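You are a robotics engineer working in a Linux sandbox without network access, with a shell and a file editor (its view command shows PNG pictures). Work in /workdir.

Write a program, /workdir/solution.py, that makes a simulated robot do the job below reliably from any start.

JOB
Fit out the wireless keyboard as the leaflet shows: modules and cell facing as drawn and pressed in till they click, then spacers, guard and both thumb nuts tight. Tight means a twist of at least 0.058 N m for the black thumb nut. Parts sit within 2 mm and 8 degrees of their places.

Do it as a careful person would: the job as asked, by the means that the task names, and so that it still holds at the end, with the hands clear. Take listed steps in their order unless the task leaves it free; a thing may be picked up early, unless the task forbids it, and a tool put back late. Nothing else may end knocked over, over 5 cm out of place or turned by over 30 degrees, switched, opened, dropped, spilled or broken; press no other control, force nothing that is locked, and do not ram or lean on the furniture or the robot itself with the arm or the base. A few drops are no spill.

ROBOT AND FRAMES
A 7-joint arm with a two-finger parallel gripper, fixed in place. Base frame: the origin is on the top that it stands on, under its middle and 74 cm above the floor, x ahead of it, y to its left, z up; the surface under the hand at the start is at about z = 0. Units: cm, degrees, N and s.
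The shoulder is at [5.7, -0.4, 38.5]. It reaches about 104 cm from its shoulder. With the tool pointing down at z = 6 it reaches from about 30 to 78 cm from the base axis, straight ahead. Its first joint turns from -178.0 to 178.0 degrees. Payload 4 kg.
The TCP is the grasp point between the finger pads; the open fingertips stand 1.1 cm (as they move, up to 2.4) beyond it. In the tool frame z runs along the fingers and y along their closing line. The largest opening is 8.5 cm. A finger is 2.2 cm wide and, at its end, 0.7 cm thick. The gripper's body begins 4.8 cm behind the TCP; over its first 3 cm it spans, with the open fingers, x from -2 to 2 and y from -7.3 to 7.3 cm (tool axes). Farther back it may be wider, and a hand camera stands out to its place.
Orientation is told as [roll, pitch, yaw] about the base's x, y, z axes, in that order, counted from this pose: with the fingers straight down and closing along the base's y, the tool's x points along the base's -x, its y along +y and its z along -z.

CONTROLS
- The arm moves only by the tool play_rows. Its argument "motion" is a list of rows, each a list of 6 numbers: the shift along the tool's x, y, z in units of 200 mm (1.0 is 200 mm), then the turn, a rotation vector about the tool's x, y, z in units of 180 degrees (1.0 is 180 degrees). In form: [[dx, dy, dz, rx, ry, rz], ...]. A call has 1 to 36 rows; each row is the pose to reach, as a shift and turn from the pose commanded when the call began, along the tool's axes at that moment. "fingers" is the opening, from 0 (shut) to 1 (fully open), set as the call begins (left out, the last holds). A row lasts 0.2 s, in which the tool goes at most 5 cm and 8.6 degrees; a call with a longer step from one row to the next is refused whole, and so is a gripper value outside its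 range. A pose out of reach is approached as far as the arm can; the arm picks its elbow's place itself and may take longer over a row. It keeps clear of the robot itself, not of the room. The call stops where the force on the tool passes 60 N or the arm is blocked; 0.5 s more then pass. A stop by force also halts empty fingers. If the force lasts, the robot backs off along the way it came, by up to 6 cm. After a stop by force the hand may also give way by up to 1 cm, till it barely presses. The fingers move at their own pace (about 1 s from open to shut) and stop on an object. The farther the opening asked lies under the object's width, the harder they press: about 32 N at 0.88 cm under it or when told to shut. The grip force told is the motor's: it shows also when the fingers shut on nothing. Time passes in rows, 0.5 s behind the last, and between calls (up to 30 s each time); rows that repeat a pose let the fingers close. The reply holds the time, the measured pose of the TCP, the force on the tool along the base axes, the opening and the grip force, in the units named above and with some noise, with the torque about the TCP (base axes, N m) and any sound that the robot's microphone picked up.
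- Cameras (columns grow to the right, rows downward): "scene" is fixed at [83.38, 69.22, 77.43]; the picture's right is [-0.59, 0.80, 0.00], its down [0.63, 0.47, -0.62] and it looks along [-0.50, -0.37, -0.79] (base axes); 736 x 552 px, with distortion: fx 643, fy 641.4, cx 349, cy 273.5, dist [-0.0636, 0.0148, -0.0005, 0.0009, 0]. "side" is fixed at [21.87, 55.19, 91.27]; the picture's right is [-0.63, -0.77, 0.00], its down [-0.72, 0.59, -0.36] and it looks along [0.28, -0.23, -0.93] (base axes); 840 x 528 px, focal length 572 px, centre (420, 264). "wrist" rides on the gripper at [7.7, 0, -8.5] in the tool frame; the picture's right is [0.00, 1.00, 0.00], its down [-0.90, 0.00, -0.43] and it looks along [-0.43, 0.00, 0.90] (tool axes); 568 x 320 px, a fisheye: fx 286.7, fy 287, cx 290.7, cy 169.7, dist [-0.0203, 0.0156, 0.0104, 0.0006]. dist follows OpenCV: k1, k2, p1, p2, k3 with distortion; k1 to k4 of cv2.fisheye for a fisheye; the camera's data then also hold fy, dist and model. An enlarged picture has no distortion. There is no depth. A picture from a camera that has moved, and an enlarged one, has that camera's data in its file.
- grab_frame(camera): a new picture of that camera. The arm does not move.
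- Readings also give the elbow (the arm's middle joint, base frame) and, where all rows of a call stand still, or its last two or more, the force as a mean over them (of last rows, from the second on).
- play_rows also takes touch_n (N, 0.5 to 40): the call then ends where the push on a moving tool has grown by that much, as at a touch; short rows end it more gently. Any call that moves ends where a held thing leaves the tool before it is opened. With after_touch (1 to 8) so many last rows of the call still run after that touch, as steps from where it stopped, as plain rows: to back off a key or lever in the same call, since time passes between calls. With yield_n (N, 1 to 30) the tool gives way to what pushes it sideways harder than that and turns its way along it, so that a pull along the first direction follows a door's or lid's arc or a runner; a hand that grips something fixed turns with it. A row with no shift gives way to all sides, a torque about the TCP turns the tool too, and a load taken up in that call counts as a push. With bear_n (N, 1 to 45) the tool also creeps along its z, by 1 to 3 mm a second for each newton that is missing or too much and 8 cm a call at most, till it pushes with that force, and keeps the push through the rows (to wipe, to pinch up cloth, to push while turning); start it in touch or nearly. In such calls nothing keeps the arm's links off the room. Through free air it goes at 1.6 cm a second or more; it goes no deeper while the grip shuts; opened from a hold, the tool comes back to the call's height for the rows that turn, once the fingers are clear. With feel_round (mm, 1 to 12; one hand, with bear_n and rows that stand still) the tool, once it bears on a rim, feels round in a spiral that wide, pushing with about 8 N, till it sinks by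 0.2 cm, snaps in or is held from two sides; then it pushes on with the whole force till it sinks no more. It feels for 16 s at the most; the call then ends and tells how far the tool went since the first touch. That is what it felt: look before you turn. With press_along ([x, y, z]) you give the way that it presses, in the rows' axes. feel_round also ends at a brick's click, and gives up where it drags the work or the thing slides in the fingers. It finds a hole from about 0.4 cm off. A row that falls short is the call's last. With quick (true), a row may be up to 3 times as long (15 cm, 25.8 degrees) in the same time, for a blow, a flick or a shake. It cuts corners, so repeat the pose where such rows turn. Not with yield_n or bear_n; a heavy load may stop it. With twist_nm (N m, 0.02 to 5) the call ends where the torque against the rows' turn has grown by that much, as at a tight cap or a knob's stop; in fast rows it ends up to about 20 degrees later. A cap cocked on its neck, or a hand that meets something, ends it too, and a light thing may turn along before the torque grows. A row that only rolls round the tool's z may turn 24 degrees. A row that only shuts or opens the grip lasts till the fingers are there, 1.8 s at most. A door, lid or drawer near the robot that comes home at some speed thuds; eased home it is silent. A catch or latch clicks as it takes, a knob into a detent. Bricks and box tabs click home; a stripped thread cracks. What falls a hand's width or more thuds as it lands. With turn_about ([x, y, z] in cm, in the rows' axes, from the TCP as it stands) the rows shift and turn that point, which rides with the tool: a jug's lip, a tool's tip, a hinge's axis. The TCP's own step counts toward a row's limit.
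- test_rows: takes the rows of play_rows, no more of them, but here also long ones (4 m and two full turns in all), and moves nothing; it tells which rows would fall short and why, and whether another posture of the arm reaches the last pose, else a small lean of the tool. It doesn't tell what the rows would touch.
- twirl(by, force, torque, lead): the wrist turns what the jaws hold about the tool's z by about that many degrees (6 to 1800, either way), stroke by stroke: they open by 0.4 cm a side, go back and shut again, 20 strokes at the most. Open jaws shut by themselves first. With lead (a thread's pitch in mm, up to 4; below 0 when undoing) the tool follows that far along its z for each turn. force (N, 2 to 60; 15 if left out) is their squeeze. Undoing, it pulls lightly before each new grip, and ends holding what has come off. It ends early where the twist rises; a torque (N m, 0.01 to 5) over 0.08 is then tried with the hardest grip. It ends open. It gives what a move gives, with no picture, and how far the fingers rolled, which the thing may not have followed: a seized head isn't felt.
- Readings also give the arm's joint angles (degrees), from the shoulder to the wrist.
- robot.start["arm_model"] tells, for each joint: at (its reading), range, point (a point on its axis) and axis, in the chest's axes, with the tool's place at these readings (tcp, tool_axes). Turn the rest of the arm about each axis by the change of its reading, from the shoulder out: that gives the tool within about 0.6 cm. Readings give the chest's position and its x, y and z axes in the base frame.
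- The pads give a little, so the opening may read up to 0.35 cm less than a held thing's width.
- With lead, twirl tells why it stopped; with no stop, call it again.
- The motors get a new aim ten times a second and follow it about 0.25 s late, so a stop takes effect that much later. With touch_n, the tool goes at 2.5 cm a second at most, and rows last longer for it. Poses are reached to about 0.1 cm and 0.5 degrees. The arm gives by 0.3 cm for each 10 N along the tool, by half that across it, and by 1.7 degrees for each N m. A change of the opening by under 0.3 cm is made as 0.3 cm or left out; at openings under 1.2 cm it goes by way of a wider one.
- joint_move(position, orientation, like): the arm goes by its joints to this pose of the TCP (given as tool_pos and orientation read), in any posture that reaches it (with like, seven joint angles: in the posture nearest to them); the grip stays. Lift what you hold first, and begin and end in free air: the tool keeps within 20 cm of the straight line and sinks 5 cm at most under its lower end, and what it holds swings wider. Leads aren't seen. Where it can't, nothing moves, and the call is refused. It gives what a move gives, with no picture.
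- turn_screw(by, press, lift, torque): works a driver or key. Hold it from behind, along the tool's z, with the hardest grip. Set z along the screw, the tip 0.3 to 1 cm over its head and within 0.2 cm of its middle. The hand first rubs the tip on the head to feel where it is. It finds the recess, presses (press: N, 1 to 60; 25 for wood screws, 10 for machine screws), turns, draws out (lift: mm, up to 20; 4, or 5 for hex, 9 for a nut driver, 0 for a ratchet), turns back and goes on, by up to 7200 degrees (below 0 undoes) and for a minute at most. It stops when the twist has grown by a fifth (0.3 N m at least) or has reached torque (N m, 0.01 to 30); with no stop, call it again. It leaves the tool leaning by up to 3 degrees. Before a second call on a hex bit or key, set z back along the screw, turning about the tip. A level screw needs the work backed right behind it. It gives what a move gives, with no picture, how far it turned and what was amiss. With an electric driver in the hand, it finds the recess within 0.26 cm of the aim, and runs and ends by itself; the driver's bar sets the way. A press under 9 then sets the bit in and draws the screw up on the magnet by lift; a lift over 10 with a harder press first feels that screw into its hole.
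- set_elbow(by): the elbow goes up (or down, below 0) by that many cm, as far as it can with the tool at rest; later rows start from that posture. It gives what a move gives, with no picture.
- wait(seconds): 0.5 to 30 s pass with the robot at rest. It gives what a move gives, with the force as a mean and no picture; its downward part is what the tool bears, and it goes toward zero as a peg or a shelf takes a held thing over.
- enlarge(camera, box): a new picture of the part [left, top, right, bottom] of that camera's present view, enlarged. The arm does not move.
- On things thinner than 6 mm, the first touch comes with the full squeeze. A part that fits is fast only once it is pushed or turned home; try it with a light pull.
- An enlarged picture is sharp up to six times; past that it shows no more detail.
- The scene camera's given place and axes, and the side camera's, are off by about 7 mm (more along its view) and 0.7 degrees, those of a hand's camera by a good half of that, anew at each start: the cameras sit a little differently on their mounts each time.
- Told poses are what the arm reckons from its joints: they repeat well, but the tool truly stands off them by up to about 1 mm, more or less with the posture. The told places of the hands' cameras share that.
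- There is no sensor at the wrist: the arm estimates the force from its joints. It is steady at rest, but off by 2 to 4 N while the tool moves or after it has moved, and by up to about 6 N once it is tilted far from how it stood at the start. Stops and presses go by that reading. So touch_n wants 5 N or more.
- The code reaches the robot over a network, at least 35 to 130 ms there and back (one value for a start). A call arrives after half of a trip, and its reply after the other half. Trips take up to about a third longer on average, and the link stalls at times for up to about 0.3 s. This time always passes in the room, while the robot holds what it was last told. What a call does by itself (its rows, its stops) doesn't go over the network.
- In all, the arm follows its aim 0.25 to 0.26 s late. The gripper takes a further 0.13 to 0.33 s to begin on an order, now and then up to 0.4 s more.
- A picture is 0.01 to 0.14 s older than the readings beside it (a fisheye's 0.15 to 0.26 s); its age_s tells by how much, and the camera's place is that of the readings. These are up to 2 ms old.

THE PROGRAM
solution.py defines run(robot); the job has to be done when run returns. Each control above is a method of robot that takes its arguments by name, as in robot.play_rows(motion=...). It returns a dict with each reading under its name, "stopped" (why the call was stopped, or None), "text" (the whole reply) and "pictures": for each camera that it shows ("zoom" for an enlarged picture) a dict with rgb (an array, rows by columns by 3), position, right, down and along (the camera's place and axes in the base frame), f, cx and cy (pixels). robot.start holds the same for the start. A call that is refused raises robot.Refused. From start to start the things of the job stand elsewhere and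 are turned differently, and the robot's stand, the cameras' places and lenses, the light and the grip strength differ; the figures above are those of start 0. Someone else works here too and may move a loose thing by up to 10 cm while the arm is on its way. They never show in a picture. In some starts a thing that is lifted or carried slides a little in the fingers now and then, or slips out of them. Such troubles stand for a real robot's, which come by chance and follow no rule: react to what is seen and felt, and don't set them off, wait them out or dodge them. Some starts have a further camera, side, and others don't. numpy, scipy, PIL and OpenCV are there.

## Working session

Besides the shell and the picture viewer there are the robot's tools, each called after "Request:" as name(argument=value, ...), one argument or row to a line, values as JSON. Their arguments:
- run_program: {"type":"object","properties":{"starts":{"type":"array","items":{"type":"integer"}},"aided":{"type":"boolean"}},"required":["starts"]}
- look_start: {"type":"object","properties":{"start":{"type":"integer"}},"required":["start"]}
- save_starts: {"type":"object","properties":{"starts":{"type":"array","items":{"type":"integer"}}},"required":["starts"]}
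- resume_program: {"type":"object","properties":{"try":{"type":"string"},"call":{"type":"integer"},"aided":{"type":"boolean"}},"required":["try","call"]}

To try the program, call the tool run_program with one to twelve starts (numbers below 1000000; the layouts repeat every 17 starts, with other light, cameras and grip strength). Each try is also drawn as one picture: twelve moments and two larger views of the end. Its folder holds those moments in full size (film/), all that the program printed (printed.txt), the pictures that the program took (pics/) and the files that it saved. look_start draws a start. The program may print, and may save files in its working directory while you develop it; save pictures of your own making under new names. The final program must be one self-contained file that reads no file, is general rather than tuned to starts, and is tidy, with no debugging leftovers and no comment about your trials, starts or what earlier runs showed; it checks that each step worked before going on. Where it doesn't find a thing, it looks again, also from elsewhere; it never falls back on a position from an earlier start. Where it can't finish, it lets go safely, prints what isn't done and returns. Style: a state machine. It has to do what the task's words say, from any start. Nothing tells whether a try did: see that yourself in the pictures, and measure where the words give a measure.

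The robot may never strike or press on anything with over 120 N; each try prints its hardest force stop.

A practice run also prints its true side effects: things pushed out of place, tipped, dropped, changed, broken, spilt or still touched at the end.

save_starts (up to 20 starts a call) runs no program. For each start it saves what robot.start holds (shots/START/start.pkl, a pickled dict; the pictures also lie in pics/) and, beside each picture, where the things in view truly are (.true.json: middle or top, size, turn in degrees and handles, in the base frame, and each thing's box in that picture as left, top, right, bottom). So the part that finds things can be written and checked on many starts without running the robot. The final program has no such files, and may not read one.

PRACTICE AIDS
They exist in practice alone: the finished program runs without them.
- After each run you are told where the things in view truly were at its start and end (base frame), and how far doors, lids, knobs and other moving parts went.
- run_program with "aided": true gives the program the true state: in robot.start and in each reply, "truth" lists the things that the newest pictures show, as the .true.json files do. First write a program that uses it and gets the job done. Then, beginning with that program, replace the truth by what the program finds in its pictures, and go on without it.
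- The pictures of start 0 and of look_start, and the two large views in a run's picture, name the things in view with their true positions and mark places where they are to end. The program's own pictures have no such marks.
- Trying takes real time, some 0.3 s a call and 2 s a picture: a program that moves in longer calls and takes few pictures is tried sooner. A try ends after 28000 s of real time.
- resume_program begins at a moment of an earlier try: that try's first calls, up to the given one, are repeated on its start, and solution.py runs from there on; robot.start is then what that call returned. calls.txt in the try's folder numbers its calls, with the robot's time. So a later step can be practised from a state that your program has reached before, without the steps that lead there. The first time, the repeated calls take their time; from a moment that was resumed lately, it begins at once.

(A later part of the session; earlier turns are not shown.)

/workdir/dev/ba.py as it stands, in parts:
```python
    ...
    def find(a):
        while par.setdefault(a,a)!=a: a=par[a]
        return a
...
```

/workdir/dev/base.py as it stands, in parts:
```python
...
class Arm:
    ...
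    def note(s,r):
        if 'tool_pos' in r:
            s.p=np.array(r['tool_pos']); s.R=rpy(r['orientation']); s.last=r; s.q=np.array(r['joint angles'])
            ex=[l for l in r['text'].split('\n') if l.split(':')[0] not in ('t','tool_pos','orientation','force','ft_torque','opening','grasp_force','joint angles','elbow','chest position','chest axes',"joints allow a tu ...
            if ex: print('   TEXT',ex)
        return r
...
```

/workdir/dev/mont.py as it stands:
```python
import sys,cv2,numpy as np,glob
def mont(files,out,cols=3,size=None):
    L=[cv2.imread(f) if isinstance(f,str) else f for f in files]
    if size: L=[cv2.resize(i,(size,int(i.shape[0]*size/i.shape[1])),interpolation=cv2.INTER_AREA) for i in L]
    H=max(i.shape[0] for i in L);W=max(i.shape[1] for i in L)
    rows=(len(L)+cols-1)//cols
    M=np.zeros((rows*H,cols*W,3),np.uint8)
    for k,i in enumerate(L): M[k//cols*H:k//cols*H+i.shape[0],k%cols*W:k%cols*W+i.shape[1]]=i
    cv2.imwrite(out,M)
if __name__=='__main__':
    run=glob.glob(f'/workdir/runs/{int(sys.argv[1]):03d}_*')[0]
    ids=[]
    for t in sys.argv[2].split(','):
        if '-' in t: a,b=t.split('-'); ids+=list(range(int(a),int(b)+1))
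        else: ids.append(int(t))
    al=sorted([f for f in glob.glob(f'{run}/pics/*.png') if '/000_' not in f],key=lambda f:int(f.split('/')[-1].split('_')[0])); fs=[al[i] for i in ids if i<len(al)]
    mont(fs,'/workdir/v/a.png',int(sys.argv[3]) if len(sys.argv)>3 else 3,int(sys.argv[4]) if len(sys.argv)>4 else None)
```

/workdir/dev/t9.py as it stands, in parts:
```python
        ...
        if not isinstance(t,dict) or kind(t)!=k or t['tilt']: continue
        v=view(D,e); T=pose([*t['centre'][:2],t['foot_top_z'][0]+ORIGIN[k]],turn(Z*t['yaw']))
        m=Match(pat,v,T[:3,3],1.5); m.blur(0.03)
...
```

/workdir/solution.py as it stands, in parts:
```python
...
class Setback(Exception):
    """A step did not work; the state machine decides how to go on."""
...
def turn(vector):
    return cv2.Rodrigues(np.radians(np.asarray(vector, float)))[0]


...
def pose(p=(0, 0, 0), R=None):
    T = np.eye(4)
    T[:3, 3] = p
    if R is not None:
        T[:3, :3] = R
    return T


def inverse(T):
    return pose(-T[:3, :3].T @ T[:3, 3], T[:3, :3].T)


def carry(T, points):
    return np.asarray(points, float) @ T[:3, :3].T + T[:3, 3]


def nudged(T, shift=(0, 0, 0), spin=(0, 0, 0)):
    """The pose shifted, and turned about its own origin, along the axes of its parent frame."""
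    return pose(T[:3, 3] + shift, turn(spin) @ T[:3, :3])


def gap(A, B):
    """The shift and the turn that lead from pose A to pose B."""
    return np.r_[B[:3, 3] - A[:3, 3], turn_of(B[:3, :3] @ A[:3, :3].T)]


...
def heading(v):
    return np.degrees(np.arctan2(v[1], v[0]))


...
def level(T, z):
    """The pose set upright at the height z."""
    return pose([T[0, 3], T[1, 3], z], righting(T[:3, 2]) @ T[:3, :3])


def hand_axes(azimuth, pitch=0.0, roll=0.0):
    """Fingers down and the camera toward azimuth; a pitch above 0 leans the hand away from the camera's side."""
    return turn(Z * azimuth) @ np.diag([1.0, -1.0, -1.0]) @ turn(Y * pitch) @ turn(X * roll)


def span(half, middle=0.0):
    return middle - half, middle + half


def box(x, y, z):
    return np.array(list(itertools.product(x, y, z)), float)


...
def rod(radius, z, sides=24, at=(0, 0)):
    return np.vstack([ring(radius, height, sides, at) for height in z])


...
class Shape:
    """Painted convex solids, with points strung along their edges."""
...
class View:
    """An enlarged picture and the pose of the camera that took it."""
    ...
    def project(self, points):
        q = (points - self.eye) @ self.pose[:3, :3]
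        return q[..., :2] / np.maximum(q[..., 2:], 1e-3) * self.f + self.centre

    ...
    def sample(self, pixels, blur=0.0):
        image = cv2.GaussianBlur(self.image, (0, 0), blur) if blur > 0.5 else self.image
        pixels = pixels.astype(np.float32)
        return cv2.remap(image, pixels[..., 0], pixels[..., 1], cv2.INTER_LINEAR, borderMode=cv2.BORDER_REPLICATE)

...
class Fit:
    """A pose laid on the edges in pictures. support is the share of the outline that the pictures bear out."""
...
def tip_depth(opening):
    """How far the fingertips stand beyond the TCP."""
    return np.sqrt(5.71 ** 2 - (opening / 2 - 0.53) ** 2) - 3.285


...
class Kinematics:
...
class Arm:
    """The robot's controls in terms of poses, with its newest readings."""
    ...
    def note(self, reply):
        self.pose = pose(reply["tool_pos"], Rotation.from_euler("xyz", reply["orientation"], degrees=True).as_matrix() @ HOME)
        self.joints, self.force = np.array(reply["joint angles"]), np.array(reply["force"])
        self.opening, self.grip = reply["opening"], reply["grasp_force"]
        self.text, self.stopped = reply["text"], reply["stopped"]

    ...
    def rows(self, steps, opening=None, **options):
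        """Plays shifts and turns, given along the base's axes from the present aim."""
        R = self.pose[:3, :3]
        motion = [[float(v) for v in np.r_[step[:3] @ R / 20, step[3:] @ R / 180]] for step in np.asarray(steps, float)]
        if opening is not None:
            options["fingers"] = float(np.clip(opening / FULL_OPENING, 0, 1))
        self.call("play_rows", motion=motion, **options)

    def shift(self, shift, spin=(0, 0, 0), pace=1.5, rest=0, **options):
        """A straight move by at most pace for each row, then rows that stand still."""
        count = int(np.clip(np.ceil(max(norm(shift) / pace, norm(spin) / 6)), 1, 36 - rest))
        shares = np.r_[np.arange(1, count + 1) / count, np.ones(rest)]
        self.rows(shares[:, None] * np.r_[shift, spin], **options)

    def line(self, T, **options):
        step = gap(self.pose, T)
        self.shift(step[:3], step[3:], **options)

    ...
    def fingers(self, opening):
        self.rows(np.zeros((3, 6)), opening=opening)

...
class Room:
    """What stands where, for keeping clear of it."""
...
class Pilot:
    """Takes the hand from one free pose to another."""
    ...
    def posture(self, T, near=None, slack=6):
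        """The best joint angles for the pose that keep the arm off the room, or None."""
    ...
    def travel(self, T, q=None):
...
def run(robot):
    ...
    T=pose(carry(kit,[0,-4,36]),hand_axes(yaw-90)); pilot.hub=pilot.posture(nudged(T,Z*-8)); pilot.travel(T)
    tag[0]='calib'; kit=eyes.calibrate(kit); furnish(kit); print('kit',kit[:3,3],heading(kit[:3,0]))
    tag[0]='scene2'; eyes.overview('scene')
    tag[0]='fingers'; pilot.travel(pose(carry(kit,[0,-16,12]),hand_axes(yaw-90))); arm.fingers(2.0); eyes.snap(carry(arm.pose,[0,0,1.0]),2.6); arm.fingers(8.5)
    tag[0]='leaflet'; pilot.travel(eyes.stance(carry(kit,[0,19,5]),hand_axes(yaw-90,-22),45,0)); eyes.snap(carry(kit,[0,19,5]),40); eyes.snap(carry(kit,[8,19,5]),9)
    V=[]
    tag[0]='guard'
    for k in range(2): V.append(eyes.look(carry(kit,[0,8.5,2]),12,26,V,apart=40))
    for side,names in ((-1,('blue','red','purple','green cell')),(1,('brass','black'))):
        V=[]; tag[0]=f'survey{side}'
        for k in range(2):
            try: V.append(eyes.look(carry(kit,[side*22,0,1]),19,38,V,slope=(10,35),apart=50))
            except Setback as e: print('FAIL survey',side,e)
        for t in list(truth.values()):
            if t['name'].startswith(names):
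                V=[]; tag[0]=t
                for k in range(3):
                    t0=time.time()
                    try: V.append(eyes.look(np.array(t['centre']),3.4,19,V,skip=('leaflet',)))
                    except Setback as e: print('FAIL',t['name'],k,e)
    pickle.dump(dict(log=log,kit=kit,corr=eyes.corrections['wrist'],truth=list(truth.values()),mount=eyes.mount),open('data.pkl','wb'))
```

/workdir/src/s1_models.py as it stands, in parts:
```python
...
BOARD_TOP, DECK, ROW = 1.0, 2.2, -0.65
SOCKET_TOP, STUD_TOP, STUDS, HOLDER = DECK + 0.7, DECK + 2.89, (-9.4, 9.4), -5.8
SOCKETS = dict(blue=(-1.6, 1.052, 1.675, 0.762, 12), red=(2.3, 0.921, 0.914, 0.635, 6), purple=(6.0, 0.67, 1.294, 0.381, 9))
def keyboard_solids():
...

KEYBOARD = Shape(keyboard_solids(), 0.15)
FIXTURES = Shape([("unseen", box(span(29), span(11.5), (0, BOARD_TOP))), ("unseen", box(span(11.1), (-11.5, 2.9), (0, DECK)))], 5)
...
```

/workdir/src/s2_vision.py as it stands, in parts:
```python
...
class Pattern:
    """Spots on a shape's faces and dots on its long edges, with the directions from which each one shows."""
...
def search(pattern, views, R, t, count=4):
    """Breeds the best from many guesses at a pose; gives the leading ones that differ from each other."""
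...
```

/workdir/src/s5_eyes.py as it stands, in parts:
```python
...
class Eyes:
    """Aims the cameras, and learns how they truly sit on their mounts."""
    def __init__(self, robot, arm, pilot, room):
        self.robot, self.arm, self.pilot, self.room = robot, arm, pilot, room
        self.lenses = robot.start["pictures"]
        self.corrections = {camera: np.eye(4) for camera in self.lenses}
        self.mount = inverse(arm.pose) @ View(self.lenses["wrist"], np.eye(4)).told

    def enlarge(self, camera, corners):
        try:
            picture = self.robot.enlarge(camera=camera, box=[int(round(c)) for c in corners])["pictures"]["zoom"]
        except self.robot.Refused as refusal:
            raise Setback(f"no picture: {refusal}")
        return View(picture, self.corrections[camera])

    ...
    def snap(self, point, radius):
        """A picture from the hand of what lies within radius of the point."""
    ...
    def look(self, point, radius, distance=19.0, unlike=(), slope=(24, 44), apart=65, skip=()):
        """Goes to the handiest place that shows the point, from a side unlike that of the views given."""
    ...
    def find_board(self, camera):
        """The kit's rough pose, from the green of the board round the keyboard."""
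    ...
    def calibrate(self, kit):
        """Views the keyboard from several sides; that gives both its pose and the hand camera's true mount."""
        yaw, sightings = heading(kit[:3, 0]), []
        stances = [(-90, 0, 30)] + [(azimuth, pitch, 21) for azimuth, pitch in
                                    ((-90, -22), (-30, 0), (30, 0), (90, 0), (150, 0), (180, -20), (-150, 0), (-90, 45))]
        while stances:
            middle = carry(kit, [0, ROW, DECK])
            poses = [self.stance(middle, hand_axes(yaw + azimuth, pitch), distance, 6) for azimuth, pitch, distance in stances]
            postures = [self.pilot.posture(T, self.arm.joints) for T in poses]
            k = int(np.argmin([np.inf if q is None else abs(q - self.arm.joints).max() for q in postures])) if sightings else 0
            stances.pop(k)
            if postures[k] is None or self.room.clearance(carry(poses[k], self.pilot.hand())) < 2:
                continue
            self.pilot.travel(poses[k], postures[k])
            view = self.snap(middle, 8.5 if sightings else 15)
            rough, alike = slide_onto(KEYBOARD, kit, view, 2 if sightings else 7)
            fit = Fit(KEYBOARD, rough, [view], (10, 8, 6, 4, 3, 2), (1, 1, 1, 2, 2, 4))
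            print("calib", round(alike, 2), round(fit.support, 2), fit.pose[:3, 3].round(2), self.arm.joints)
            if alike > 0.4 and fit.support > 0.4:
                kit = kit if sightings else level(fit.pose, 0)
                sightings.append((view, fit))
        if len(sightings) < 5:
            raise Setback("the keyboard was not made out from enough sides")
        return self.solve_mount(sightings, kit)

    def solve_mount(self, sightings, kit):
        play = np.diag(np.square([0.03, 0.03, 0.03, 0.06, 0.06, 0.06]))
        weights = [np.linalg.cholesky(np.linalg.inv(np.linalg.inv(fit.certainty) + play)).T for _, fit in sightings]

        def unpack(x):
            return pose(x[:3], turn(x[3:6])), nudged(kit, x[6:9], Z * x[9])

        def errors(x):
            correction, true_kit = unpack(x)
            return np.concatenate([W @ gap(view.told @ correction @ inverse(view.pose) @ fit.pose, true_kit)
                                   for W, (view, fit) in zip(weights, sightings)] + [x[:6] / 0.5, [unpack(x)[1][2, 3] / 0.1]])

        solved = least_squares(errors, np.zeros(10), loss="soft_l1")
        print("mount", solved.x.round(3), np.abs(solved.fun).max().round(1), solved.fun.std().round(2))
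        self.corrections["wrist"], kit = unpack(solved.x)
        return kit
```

View /workdir/v/a.png

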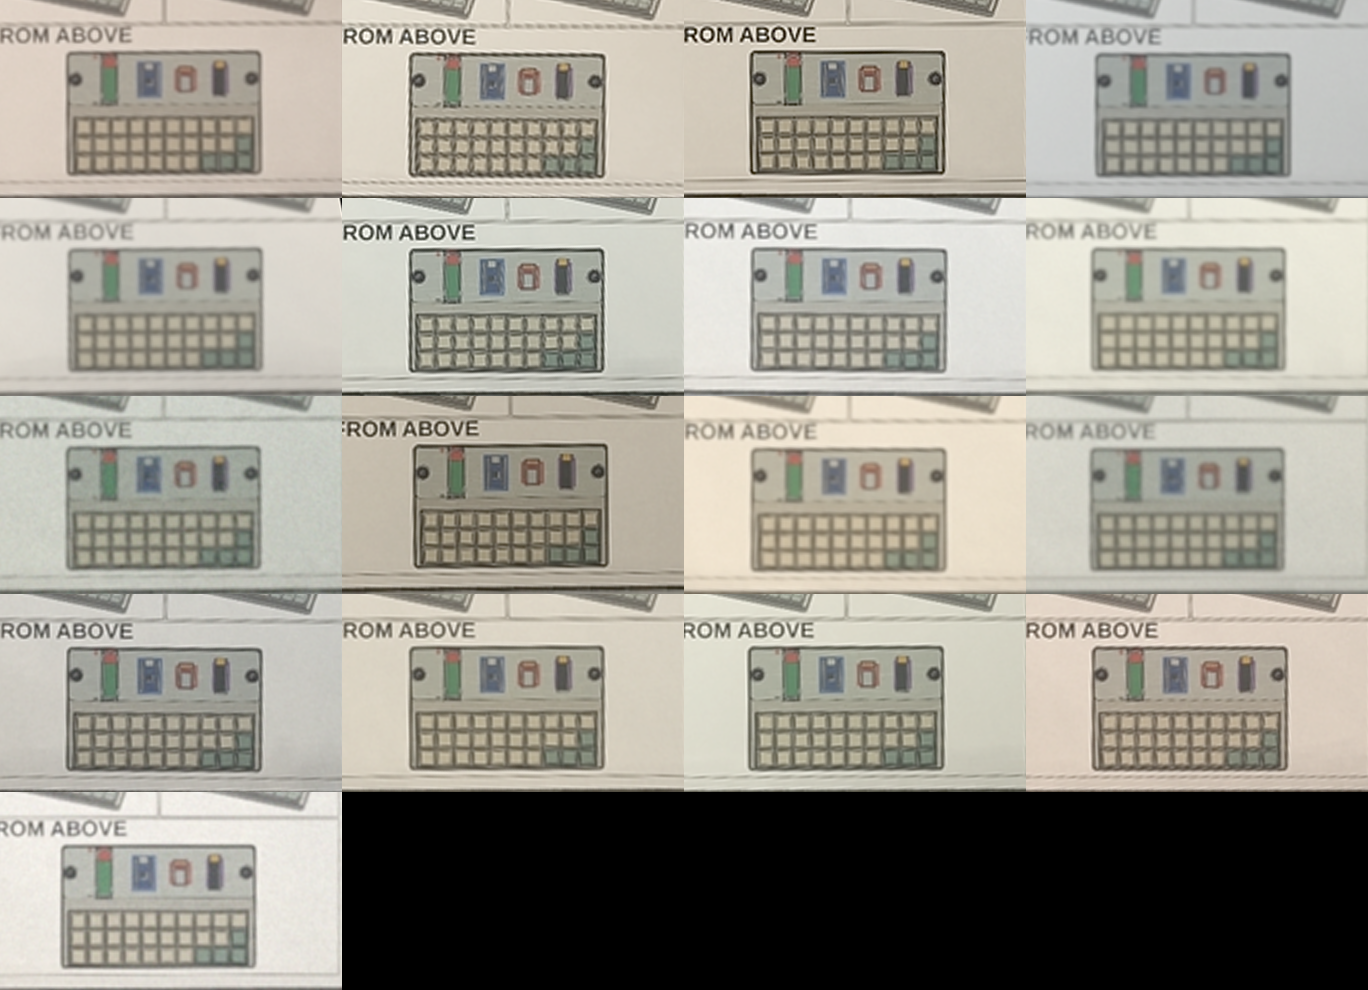

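```bash
cd /workdir; python - <<'E'
import re
s=open('src/s1_models.py').read()
a=s.index('KEYBOARD = Shape'); 
new='''def fixture_solids():
    """The board, the keyboard's nest, and the foam blocks, pegs and pins that the parts came on."""
    solids = [box(span(29), span(11.5), (0, BOARD_TOP)), box(span(11.1), (-11.5, 3.0), (0, DECK))]
    solids += [box(span(half_x, x), span(half_y, y), (0, 1.7))
               for x, y, half_x, half_y in ((-23.5, 5.5, 1.05, 1.7), (-17.5, 5.5, 0.92, 0.95), (-23.5, -4, 0.67, 1.3))]
    solids += [box(span(0.2, x), span(0.3, y), (0, 1.65)) for x in span(0.93, -17.5) for y in span(1.8, -4)]
    solids += [rod(0.17, (0, 2.0), 8, (x, y)) for x in (17, 23) for y in (4.5, -4)]
    return [("unseen", points) for points in solids]


KEYBOARD = Shape(keyboard_solids(), 0.15)
FIXTURES = Shape(fixture_solids(), 5)
STAND = Shape([("unseen", box((-9, 15), (-12, 23), (0, 10.3))), ("unseen", rod(6, (0, 30), 8, (6, 0))),
               ("unseen", rod(5, (0, 90), 8, (-3, 17)))], 50)
LEAFLET_ZONE = Shape([("unseen", [(x, y, z) for x in (-34, 34) for y, z in ((12, 0), (26, 27), (40, 27), (40, 0))])], 50)


def module_solids(paint, half_x, half_y, fittings, pads=True):
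    """A module's frame lies in the middle of its board; its marked end is toward y."""
    row, count = SOCKETS[paint][3:]
    solids = [(paint, box(span(half_x), span(half_y), span(0.08)))]
    solids += [(finish, box(span(half), y, (0.08, top))) for finish, half, y, top in fittings]
    for x in (-row, row):
        solids.append(("black", box(span(0.125, x), span(0.127 * count), (-0.33, -0.08))))
        for y in (np.arange(count) - (count - 1) / 2) * 0.254:
            solids.append(("gold", box(span(0.034, x), span(0.034, y), (-0.88, -0.33))))
            solids += [("gold", rod(0.097, (0.08, 0.082), 12, (x, y)))] * pads
    return solids


def lying(points):
    return points[:, [0, 2, 1]]


SHAPES = dict(
    blue=Shape(module_solids("blue", 0.9, 1.65, [("steel", 0.41, (1.04, 1.7), 0.4), ("black", 0.35, (-0.6, 0.1), 0.175)])),
    red=Shape(module_solids("red", 0.8, 1.4, [("steel", 0.485, (-1.18, 0.28), 0.3)])),
    purple=Shape(module_solids("purple", 0.7, 1.9, [("black", 0.6, (-1.8, 1.2), 0.295), ("gold", 0.45, (1.2, 1.91), 0.195)], False)),
    cell=Shape([("green", lying(rod(0.705, (-2.33, 1.25)))), ("red", lying(rod(0.705, (1.25, 2.34)))),
                ("steel", lying(rod(0.7, (-2.48, -2.33)))), ("steel", lying(rod(0.27, (2.34, 2.48))))]),
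    spacer=Shape([("gold", rod(0.6, span(1.0), 6)), ("hole", rod(0.22, span(1.002), 6))]),
    nut=Shape([("black", np.vstack([rod(0.795, (-0.38, 0.33)), rod(0.73, span(0.42))])), ("black", rod(0.465, (-0.88, -0.42))),
               ("hole", rod(0.21, (-0.882, 0.422)))]))
ORIGIN = dict(blue=0.88, red=0.88, purple=0.88, cell=0.7, spacer=1.0, nut=0.88)
'''
open('src/s1_models.py','w').write(s[:a]+new)

s=open('src/s5_eyes.py').read()
s=s.replace('''        self.mount = inverse''','''        self.white = np.ones(3)
        self.mount = inverse''')
s=s.replace("return View(picture, self.corrections[camera])","return View(picture, self.corrections[camera], self.white)")
a=s.index('            print("calib"')
s=s[:a]+'''            if alike > 0.4 and fit.support > 0.4:
                kit = kit if sightings else level(fit.pose, 0)
                sightings.append((view, fit))
        if len(sightings) < 5:
            raise Setback("the keyboard was not made out from enough sides")
        kit, views = self.solve_mount(sightings, kit), [view for view, _ in sightings]
        for reaches in ((10, 8, 6, 4, 3, 2), (5, 3, 2)):
            for view in views:
                view.pose = view.told @ self.corrections["wrist"]
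            fits = [Fit(KEYBOARD, kit, [view], reaches, (0.3, 0.3, 0.3, 1, 1, 1)) for view in views]
            best = max(fit.support for fit in fits)
            kit = self.solve_mount([(view, fit) for view, fit in zip(views, fits) if fit.support > 0.85 * best], kit)
        deck = carry(kit, box(np.linspace(-8, 8, 33), (-3.9, -3.6, 1.6), [DECK]))
        colours = np.vstack([view.sample(view.project(deck)[None])[0] for view in views])
        self.white = self.white * np.median(colours / colours[:, 1:2], axis=0)
        return kit

'''+s[s.index('    def solve_mount'):]
s=re.sub(r'        print\("mount".*\n','',s)
open('src/s5_eyes.py','w').write(s)
E
cat > dev/common.py <<'E'

import pickle,time
np.set_printoptions(precision=3,suppress=True,linewidth=200)
MARKS=dict(blue=[1.5*Y,-1.5*Y,X],red=[1.5*Y,-1.5*Y,X],purple=[1.5*Y,-1.5*Y,X],cell=[2*Y,-2*Y],spacer=[Z,-Z],nut=[Z,-Z])
NAMES=dict(blue='blue con',red='red radio',purple='purple',cell='green cell',spacer='brass',nut='black')
class Rig:
  def __init__(s,robot,state=None):
    s.robot=robot
    s.arm=arm=Arm(robot); s.kin=kin=Kinematics(robot.start if state is None else state['start']); s.room=room=Room(); s.pilot=pilot=Pilot(arm,kin,room); s.log=[]; s.tag=''
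    class Wrap:
        Refused=robot.Refused; start=robot.start if state is None else state['start']
        def enlarge(w,**kw):
            r=robot.enlarge(**kw); p=dict(r['pictures']['zoom']); p['rgb']=cv2.imencode('.png',p['rgb'])[1]
            s.log.append(dict(tag=s.tag,cam=kw['camera'],pic=p,tool=arm.pose.copy(),opening=arm.opening,q=arm.joints,truth=r.get('truth')))
            return r
    p0=arm.pose
    if state: arm.note(state['start'])
    s.eyes=eyes=Eyes(Wrap(),arm,pilot,room); arm.note(robot.start)
    s.truth=robot.start.get('truth')
    kit=eyes.find_board('scene')
    s.furnish(kit)
    arm.shift(Z*(37-arm.pose[2,3]),pace=3)
    yaw=heading(kit[:3,0])
    T=pose(carry(kit,[0,-4,36]),hand_axes(yaw-90)); pilot.hub=pilot.posture(nudged(T,Z*-8)); pilot.travel(T)
    s.tag='calib'; s.furnish(eyes.calibrate(kit))
    t=[t for t in s.truth if t['name']=='leaflet'][0]
    room.things['leaflet']=(Shape([('unseen',[(x,y,z) for x in (-21,21) for y,z in ((-9.9,0),(5.2,26.8),(9.65,0))])],50),pose([*t['centre'][:2],0],turn(Z*t['yaw'])))
  def furnish(s,kit): s.kit=kit; s.yaw=heading(kit[:3,0]); s.room.things.update(fixtures=(FIXTURES,kit),keyboard=(KEYBOARD,kit),leaflet=(LEAFLET_ZONE,kit))
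  def locate(s,k,n=0):
    t=[t for t in s.truth if t['name'].startswith(NAMES[k])][n]; c=np.array(t['centre']); V=[]; s.tag=t
    for i in range(2): V.append(s.eyes.look(c,3.4,19,V))
    R=np.array([turn(Z*a) for a in range(0,360,5)]*20); tt=np.r_[c[:2],t['foot_top_z'][0]+ORIGIN[k]]+np.random.default_rng(0).normal(size=(len(R),3))*0.1
    H=search(Pattern(SHAPES[k],MARKS[k]),V,R,tt); F=[]
    for m,T in H:
        T=level(T,t['foot_top_z'][0]+ORIGIN[k]) if k!='cell' else T
        F.append(Fit(SHAPES[k],T,V,(12,8,6,4,3,2),(1,1,1,.1,.1,20)))
    f=max(F,key=lambda f:f.support); print(k,'found',f.pose[:3,3],round(f.support,2),t['centre']); return f.pose
  def say(s,label):
    a=s.arm; i=a.text.find('ound'); print(label,carry(inverse(s.kit),a.pose[:3,3]),'F',a.force,'open',a.opening,a.grip,'|',a.stopped,'|',a.text[:a.text.find('t:')][:400].replace('\n',' ') if 0 else extra(a.text))
  def dump(s,**kw): pickle.dump(dict(log=s.log,kit=s.kit,corr=s.eyes.corrections['wrist'],white=s.eyes.white,truth=s.truth,mount=s.eyes.mount,**kw),open('data.pkl','wb'))
def extra(text):
    keys=('t:','tool_pos','orientation','force','ft_torque','opening','grasp_force','joint angles','elbow','chest')
    return ' / '.join(l for l in text.split('\n') if not l.strip().startswith(keys))[:420]
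E
cat > dev/x1.py <<'E'

def run(robot):
    g=Rig(robot); arm,eyes,pilot,kit=g.arm,g.eyes,g.pilot,g.kit
    try:
      for k,w in (('blue',1.8),('red',1.6),('purple',1.4)):
        P=g.locate(k); g.tag=k+' hold'
        G=P@pose([0,0,tip_depth(w)-0.22],hand_axes(-90))
        arm.fingers(w+1.2); pilot.travel(nudged(G,Z*4)); arm.line(nudged(G,Z*0.5)); arm.line(G,rest=2); g.say('at'); print(gap(arm.pose,G))
        eyes.snap(P[:3,3],2.2)
        arm.fingers(0); g.say('shut'); held=inverse(arm.pose)@P
        arm.shift(Z*5,rest=2); v=eyes.snap((arm.pose@held)[:3,3],2.2)
        f=Fit(SHAPES[k],arm.pose@held,[v],(14,10,6,4,3,2),(.3,.3,.05,3,3,5)); print('inhand',f.support,gap(held,inverse(arm.pose)@f.pose)); held=inverse(arm.pose)@f.pose
        S=kit@pose([SOCKETS[k][0],ROW,SOCKET_TOP+0.88]); T=S@inverse(held)
        pilot.travel(nudged(T,Z*3)); arm.line(nudged(T,Z*0.4),rest=2); print('aim',gap(arm.pose,nudged(T,Z*0.4)))
        v=eyes.snap(S[:3,3],5); v.masks.append((SHAPES[k],arm.pose@held))
        fk=Fit(KEYBOARD,kit,[v],(8,6,4,3,2),(.2,.2,.02,.1,.1,.5)); print('kb',fk.support,gap(S,fk.pose@inverse(kit)@S))
        S=fk.pose@inverse(kit)@S; T=S@inverse(held); eyes.snap(S[:3,3],2.2)
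        for off in ((.25,0),(0,.2),(.15,0),(0,.12),(-.1,0),(0,-.06),(0,0)):
            A=nudged(T,kit[:3,:3]@[*off,0.3]); arm.line(A,rest=2); print('off',off,gap(arm.pose,A))
            arm.shift(-Z*1.0,pace=0.1,touch_n=6); g.say('touch'); sunk=T[2,3]-arm.pose[2,3]; print('   sunk',round(sunk,3))
            if sunk>0.2: break
            arm.shift(Z*0.4,rest=1)
        eyes.snap(S[:3,3],2.2)
        for i in range(9):
            arm.shift(-Z*0.2*(i+1),pace=0.1,touch_n=8,rest=0) if 0 else arm.rows(np.zeros((4,6)),bear_n=4+3*i); g.say(f'bear {4+3*i}')
            if 'click' in arm.text: break
        eyes.snap(S[:3,3],2.2)
        arm.fingers(w+0.8); arm.shift(Z*3); eyes.snap(S[:3,3],2.6)
    finally: g.dump()
E
cat > dev/mk.sh <<'E'
cd /workdir; cat src/s[0-5]*.py dev/common.py dev/$1.py > solution.py; python -m py_compile solution.py
E
sh dev/mk.sh x1
```

```text
(no output)
```

Request:
run_program(
  starts=[16],
  aided=true,
)

```text
start 16: the program ran to its end; ended at 276 s after 174 calls; force stops 0; side effects: none; picture: runs/011_start16/film.png
truly, at the start (base frame, cm): clear guard plate middle [42.2, 21.4, 1.9], turned 45.0 degrees; brass spacer middle [53.8, 31.3, 2.0], turned 65.0 degrees; brass spacer middle [62.5, 27.9, 2.0], turned 46.0 degrees; blue controller module middle [36.8, -2.0, 1.6], turned 94.0 degrees; red radio module middle [41.8, -4.7, 1.6], turned -50.0 degrees; purple display module middle [33.7, -7.8, 1.6], turned 166.0 degrees; green cell middle [45.9, -0.8, 1.7], turned -124.0 degrees; black thumb nut middle [67.7, 24.8, 1.7], turned -55.0 degrees; black thumb nut middle [54.4, 37.5, 1.7], turned -10.0 degrees; leaflet middle [26.3, 29.9, 13.3], turned 45.0 degrees; green kit board middle [48.2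, 15.4, 1.0], turned 45.0 degrees; wireless keyboard middle [51.2, 12.5, 3.0], turned 45.0 degrees
truly, at the end (base frame, cm): clear guard plate middle [42.2, 21.4, 1.9], turned 45.0 degrees; brass spacer middle [53.8, 31.3, 2.0], turned 65.0 degrees; brass spacer middle [62.5, 27.9, 2.0], turned 46.0 degrees; blue controller module middle [47.5, 13.9, 2.9], turned 45.0 degrees; red radio module middle [50.3, 16.7, 3.0], turned 45.0 degrees; purple display module middle [52.9, 19.3, 2.9], turned 45.0 degrees; green cell middle [45.9, -0.8, 1.7], turned -124.0 degrees; black thumb nut middle [67.7, 24.8, 1.7], turned -55.0 degrees; black thumb nut middle [54.5, 37.5, 1.7], turned -10.0 degrees; green kit board middle [48.2, 15.4, 1.0], turned 45.0 degrees; wireless keyboard middle [51.2, 12.5, 3.0], turned 45.0 degrees; leaflet middle [26.3, 29.9, 13.3], turned 45.0 degrees
06) [-0.038  0.04  -0.045  0.197  0.168  0.04 ]
touch [ 6.039 -0.732  5.89 ] F [ 0.3 -2.   0.4] open 1.4 23.0 | stopped in row 8: the force on the tool changed by as much as was asked; the commanded pose now lies on the row's line, as far along as the tool got | joints allow a turn about the tool's z of: [160.0, -290.0] / stopped in row 8: the force on the tool changed by as much as was asked; the commanded pose now lies on the row's line, as far along as the tool got
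   sunk 0.035
off (0, 0) [ 0.009 -0.018 -0.045 -0.368 -0.256  0.04 ]
touch [ 6.011 -0.689  5.84 ] F [-1.5 -2.4  0.3] open 1.4 22.6 | stopped in row 8: the force on the tool changed by as much as was asked; the commanded pose now lies on the row's line, as far along as the tool got | joints allow a turn about the tool's z of: [160.0, -290.0] / stopped in row 8: the force on the tool changed by as much as was asked; the commanded pose now lies on the row's line, as far along as the tool got
   sunk 0.085
bear 4 [ 6.025 -0.647  5.88 ] F [-1.5 -2.2  4.3] open 1.4 22.3 | None | mean force: [-1.5, -2.02, 2.66] / joints allow a turn about the tool's z of: [160.0, -290.0]
bear 7 [ 6.025 -0.661  5.82 ] F [-3.2 -1.9  6. ] open 1.4 22.5 | None | mean force: [-2.89, -2.01, 5.65] / joints allow a turn about the tool's z of: [160.0, -290.0]
bear 10 [ 6.046 -0.682  5.76 ] F [-4.2 -2.1 10.2] open 1.4 22.3 | None | mean force: [-4.17, -2.14, 9.42] / joints allow a turn about the tool's z of: [160.0, -290.0]
bear 13 [ 6.054 -0.689  5.76 ] F [-5.3 -2.4 12.9] open 1.4 23.0 | None | mean force: [-5.08, -2.33, 12.37] / joints allow a turn about the tool's z of: [160.0, -290.0]
bear 16 [ 6.061 -0.682  5.75 ] F [-6.  -2.7 14.9] open 1.4 22.7 | None | mean force: [-6.16, -2.76, 15.43] / joints allow a turn about the tool's z of: [160.0, -290.0]
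bear 19 [ 6.025 -0.689  5.31 ] F [-5.1 -2.1 14.2] open 1.4 22.7 | None | mean force: [-5.92, -2.76, 15.27] / joints allow a turn about the tool's z of: [160.0, -290.0] / heard: snap
bear 22 [ 6.032 -0.682  5.28 ] F [-7.8 -3.3 23. ] open 1.4 23.5 | None | mean force: [-7.37, -3.01, 20.96] / joints allow a turn about the tool's z of: [160.0, -290.0]
bear 25 [ 6.032 -0.682  5.27 ] F [-7.  -3.5 24.3] open 1.4 23.0 | None | mean force: [-7.32, -3.55, 24.06] / joints allow a turn about the tool's z of: [160.0, -290.0]
bear 28 [ 6.039 -0.689  5.26 ] F [-8.1 -4.1 28.3] open 1.4 22.5 | None | mean force: [-8.0, -4.06, 27.47] / joints allow a turn about the tool's z of: [160.0, -290.0]
```

```bash
cd /workdir; sed -e 's/joints allow a turn[^]]*\]//; s/stopped in row \([0-9]*\): the force on the tool changed[^|]*/T\1/g' runs/011_start16/printed.txt | cut -c1-200; python dev/mont.py 11 12-40 6 260
```

```text
blue found [36.877 -2.054  1.864] 0.92 [36.8, -2.0, 1.6]
at [-20.413  -4.305   4.16 ] F [-0.4 -2.   1.7] open 2.96 0.1 | None | mean force: [-0.41, -1.5, 1.3] / 
[ 0.008 -0.025 -0.043  0.216  0.148 -0.187]
shut [-20.406  -4.312   4.16 ] F [-0.4 -1.9  1.7] open 1.79 22.8 | None | mean force: [-0.43, -1.9, 1.72] / 
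inhand 0.9062115 [-0.014 -0.018  0.014  0.231  0.237 -0.378]
aim [-0.01  -0.041 -0.05   0.032  0.112  0.009]
kb 0.8727473 [-0.001 -0.004 -0.018 -0.003 -0.007  0.007]
off (0.25, 0) [-0.024  0.023  0.002  0.1    0.034  0.016]
touch [-1.322 -0.655  6.06 ] F [-0.3 -1.2  0.4] open 1.79 23.0 | T7|  / T7
   sunk -0.048
off (0, 0.2) [-0.022 -0.013  0.002 -0.253 -0.177  0.016]
touch [-1.618 -0.57   6.03 ] F [ 0.2 -0.5  1.5] open 1.79 23.1 | T7|  / T7
   sunk -0.018
off (0.15, 0) [-0.015 -0.018  0.032 -0.253 -0.177  0.016]
touch [-1.413 -0.662  6.04 ] F [ 1.3 -0.2  0.6] open 1.79 22.3 | T7|  / T7
   sunk -0.028
off (0, 0.12) [ 0.004  0.    -0.038  0.242  0.317  0.015]
touch [-1.625 -0.563  5.97 ] F [-1.5 -1.2 -0.2] open 1.79 23.2 | T9|  / T9
   sunk 0.042
off (-0.1, 0) [ 0.049 -0.035 -0.058 -0.253 -0.177  0.016]
touch [-1.619 -0.683  5.97 ] F [-0.1 -0.4  3.2] open 1.79 23.1 | T7|  / T7
   sunk 0.042
off (0, -0.06) [-0.028 -0.007  0.032  0.384  0.317  0.016]
touch [-1.59  -0.739  5.98 ] F [-0.7 -1.4  0.1] open 1.79 22.5 | T8|  / T8
   sunk 0.032
off (0, 0) [-0.051 -0.035 -0.108 -0.183 -0.107  0.016]
touch [-1.576 -0.683  5.98 ] F [-1.3 -3.5  0.6] open 1.79 23.0 | T8|  / T8
   sunk 0.032
bear 4 [-1.583 -0.732  6.05 ] F [-1.2 -0.9  3.2] open 1.79 23.1 | None | mean force: [-0.67, -1.18, 1.84] / 
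bear 7 [-1.605 -0.725  5.95 ] F [-0.3 -1.5  7. ] open 1.79 22.7 | None | mean force: [-0.68, -1.51, 5.64] / 
bear 10 [-1.597 -0.732  5.91 ] F [-1.3 -2.3  9.4] open 1.79 22.5 | None | mean force: [-1.39, -2.15, 9.18] / 
bear 13 [-1.605 -0.739  5.89 ] F [-1.8 -2.3 11.8] open 1.79 23.0 | None | mean force: [-1.91, -2.48, 12.39] / 
bear 16 [-1.597 -0.718  5.87 ] F [-3.  -2.4 15.8] open 1.79 22.8 | None | mean force: [-2.86, -2.53, 15.33] / 
bear 19 [-1.59  -0.711  5.47 ] F [-2.6 -1.9 13.7] open 1.79 22.9 | None | mean force: [-3.51, -1.37, 15.19] /  / heard: snap
bear 22 [-1.576 -0.697  5.43 ] F [-5.9 -2.2 23.8] open 1.79 22.6 | None | mean force: [-5.07, -2.13, 21.33] / 
bear 25 [-1.576 -0.697  5.42 ] F [-4.6 -2.4 23.2] open 1.79 22.7 | None | mean force: [-5.12, -2.47, 24.22] / 
bear 28 [-1.548 -0.697  5.39 ] F [-6.  -3.2 29.7] open 1.79 22.4 | None | mean force: [-5.66, -2.95, 27.97] / 
red found [41.817 -4.704  1.81 ] 0.83 [41.8, -4.7, 1.6]
at [-18.824  -9.739   4.09 ] F [-1.2 -0.3  0.8] open 2.92 0.0 | None | mean force: [-0.88, -0.55, 0.61] / 
[-0.022  0.036 -0.022  0.241  0.205 -0.08 ]
shut [-18.824  -9.725   4.08 ] F [-1.2 -0.2  0.7] open 1.6 23.3 | None | mean force: [-1.18, -0.3, 0.7] / 
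inhand 0.7934321 [-0.005 -0.064 -0.048 -1.456 -0.413 -0.129]
aim [-0.063 -0.004  0.011  0.045  0.083  0.145]
kb 0.9483223 [ 0.011  0.03  -0.004 -0.02   0.004 -0.016]
off (0.25, 0) [ 0.094  0.014 -0.043  0.024  0.087 -0.371]
touch [ 2.483 -0.605  5.94 ] F [ 0.6 -2.1  0.8] open 1.6 23.0 | T8|  / T8
   sunk -0.003
off (0, 0.2) [-0.014 -0.012 -0.053 -0.046 -0.408  0.13 ]
touch [ 2.271 -0.449  5.91 ] F [-0.2 -1.2  0.5] open 1.6 22.9 | T8|  / T8
   sunk 0.027
off (0.15, 0) [ 0.024 -0.017  0.047  0.025  0.087  0.129]
touch [ 2.285 -0.605  5.87 ] F [-1.7 -2.7  0.2] open 1.6 22.5 | T8|  / T8
   sunk 0.067
off (0, 0.12) [-0.027  0.011  0.017  0.024  0.087 -0.371]
touch [ 2.264 -0.541  5.88 ] F [-0.7  0.4  1.8] open 1.6 23.3 | T8|  / T8
   sunk 0.057
off (-0.1, 0) [ 0.007 -0.024 -0.013  0.025  0.087  0.129]
touch [ 2.214 -0.591  5.84 ] F [-1.5 -0.3  0.7] open 1.6 22.7 | T9|  / T9
   sunk 0.097
off (0, -0.06) [ 0.04   0.014 -0.093 -0.046  0.299  0.127]
touch [ 2.242 -0.704  5.88 ] F [-1.3  0.8  1.9] open 1.6 23.0 | T9|  / T9
   sunk 0.057
off (0, 0) [ 0.028  0.017  0.017 -0.117 -0.196  0.13 ]
touch [ 2.263 -0.654  5.91 ] F [-0.1 -2.5  0.6] open 1.6 22.7 | T7|  / T7
   sunk 0.027
bear 4 [ 2.256 -0.661  5.93 ] F [-0.2 -1.5  3.8] open 1.6 22.3 | None | mean force: [-0.6, -0.94, 2.11] / 
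bear 7 [ 2.242 -0.647  5.85 ] F [-0.1 -2.3  7.5] open 1.6 23.1 | None | mean force: [0.02, -2.17, 6.27] / 
bear 10 [ 2.256 -0.675  5.76 ] F [-2.3 -3.2 10.8] open 1.6 22.6 | None | mean force: [-1.13, -2.59, 9.25] / 
bear 13 [ 2.249 -0.668  5.75 ] F [-1.3 -3.3 12.6] open 1.6 22.4 | None | mean force: [-1.58, -3.34, 12.15] / 
bear 16 [ 2.256 -0.661  5.74 ] F [-3.3 -3.6 15.4] open 1.6 22.5 | None | mean force: [-3.08, -3.57, 15.39] / 
bear 19 [ 2.271 -0.647  5.6  ] F [-4.  -3.6 16.9] open 1.6 22.8 | None | mean force: [-4.01, -3.65, 16.95] / 
bear 22 [ 2.271 -0.661  5.37 ] F [-5.4 -4.7 21.8] open 1.6 23.0 | None | mean force: [-4.88, -4.39, 19.51] /  / heard: snap
bear 25 [ 2.271 -0.661  5.37 ] F [-6.  -5.  23.9] open 1.6 23.1 | None | mean force: [-6.15, -4.98, 24.34] / 
bear 28 [ 2.285 -0.661  5.37 ] F [-7.2 -5.4 27.9] open 1.6 22.2 | None | mean force: [-7.03, -5.35, 27.5] / 
purple found [33.766 -7.819  1.835] 0.96 [33.7, -7.8, 1.6]
at [-26.681  -6.232   4.15 ] F [-1.5 -1.9  0.3] open 2.73 0.2 | None | mean force: [-1.5, -1.59, 0.14] / 
[-0.045  0.011 -0.052 -0.067 -0.197  0.069]
shut [-26.681  -6.218   4.06 ] F [-1.3 -1.   1.1] open 1.4 23.2 | None | mean force: [-1.45, -1.08, 0.95] / 
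inhand 0.8095491 [-0.005  0.024 -0.02   0.104 -0.215 -0.163]
aim [ 0.003 -0.067 -0.015 -0.09  -0.095 -0.131]
kb 0.8255507 [ 0.027  0.029  0.     0.005 -0.019  0.17 ]
off (0.25, 0) [-0.054  0.039 -0.065  0.127  0.38   0.038]
touch [ 6.251 -0.718  5.9  ] F [-0.7 -1.5 -0.1] open 1.4 22.8 | T8|  / T8
   sunk 0.025
off (0, 0.2) [-0.043 -0.097 -0.055 -0.015 -0.185  0.04 ]
touch [ 6.089 -0.371  5.9  ] F [-0.5 -0.6  1.3] open 1.4 23.3 | T8|  / T8
   sunk 0.025
off (0.15, 0) [ 0.035  0.038  0.035 -0.015 -0.185  0.04 ]
touch [ 6.061 -0.682  5.83 ] F [-0.6 -1.   0.5] open 1.4 23.0 | T7|  / T7
   sunk 0.095
off (0, 0.12) [-0.056  0.017 -0.035 -0.368 -0.256  0.04 ]
touch [ 6.018 -0.611  5.82 ] F [-0.2 -0.8  0.1] open 1.4 22.9 | T8|  / T8
   sunk 0.105
off (-0.1, 0) [-0.001  0.001 -0.005  0.197  0.168  0.04 ]
touch [ 6.011 -0.675  5.86 ] F [2.  0.7 1.7] open 1.4 22.6 | T7|  / T7
   sunk 0.065
off (0, -0.06) [-0.038  0.04  -0.045  0.197  0.168  0.04 ]
touch [ 6.039 -0.732  5.89 ] F [ 0.3 -2.   0.4] open 1.4 23.0 | T8|  / T8
   sunk 0.035
off (0, 0) [ 0.009 -0.018 -0.045 -0.368 -0.256  0.04 ]
touch [ 6.011 -0.689  5.84 ] F [-1.5 -2.4  0.3] open 1.4 22.6 | T8|  / T8
   sunk 0.085
bear 4 [ 6.025 -0.647  5.88 ] F [-1.5 -2.2  4.3] open 1.4 22.3 | None | mean force: [-1.5, -2.02, 2.66] / 
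bear 7 [ 6.025 -0.661  5.82 ] F [-3.2 -1.9  6. ] open 1.4 22.5 | None | mean force: [-2.89, -2.01, 5.65] / 
bear 10 [ 6.046 -0.682  5.76 ] F [-4.2 -2.1 10.2] open 1.4 22.3 | None | mean force: [-4.17, -2.14, 9.42] / 
bear 13 [ 6.054 -0.689  5.76 ] F [-5.3 -2.4 12.9] open 1.4 23.0 | None | mean force: [-5.08, -2.33, 12.37] / 
bear 16 [ 6.061 -0.682  5.75 ] F [-6.  -2.7 14.9] open 1.4 22.7 | None | mean force: [-6.16, -2.76, 15.43] / 
bear 19 [ 6.025 -0.689  5.31 ] F [-5.1 -2.1 14.2] open 1.4 22.7 | None | mean force: [-5.92, -2.76, 15.27] /  / heard: snap
bear 22 [ 6.032 -0.682  5.28 ] F [-7.8 -3.3 23. ] open 1.4 23.5 | None | mean force: [-7.37, -3.01, 20.96] / 
bear 25 [ 6.032 -0.682  5.27 ] F [-7.  -3.5 24.3] open 1.4 23.0 | None | mean force: [-7.32, -3.55, 24.06] / 
bear 28 [ 6.039 -0.689  5.26 ] F [-8.1 -4.1 28.3] open 1.4 22.5 | None | mean force: [-8.0, -4.06, 27.47] / 
```

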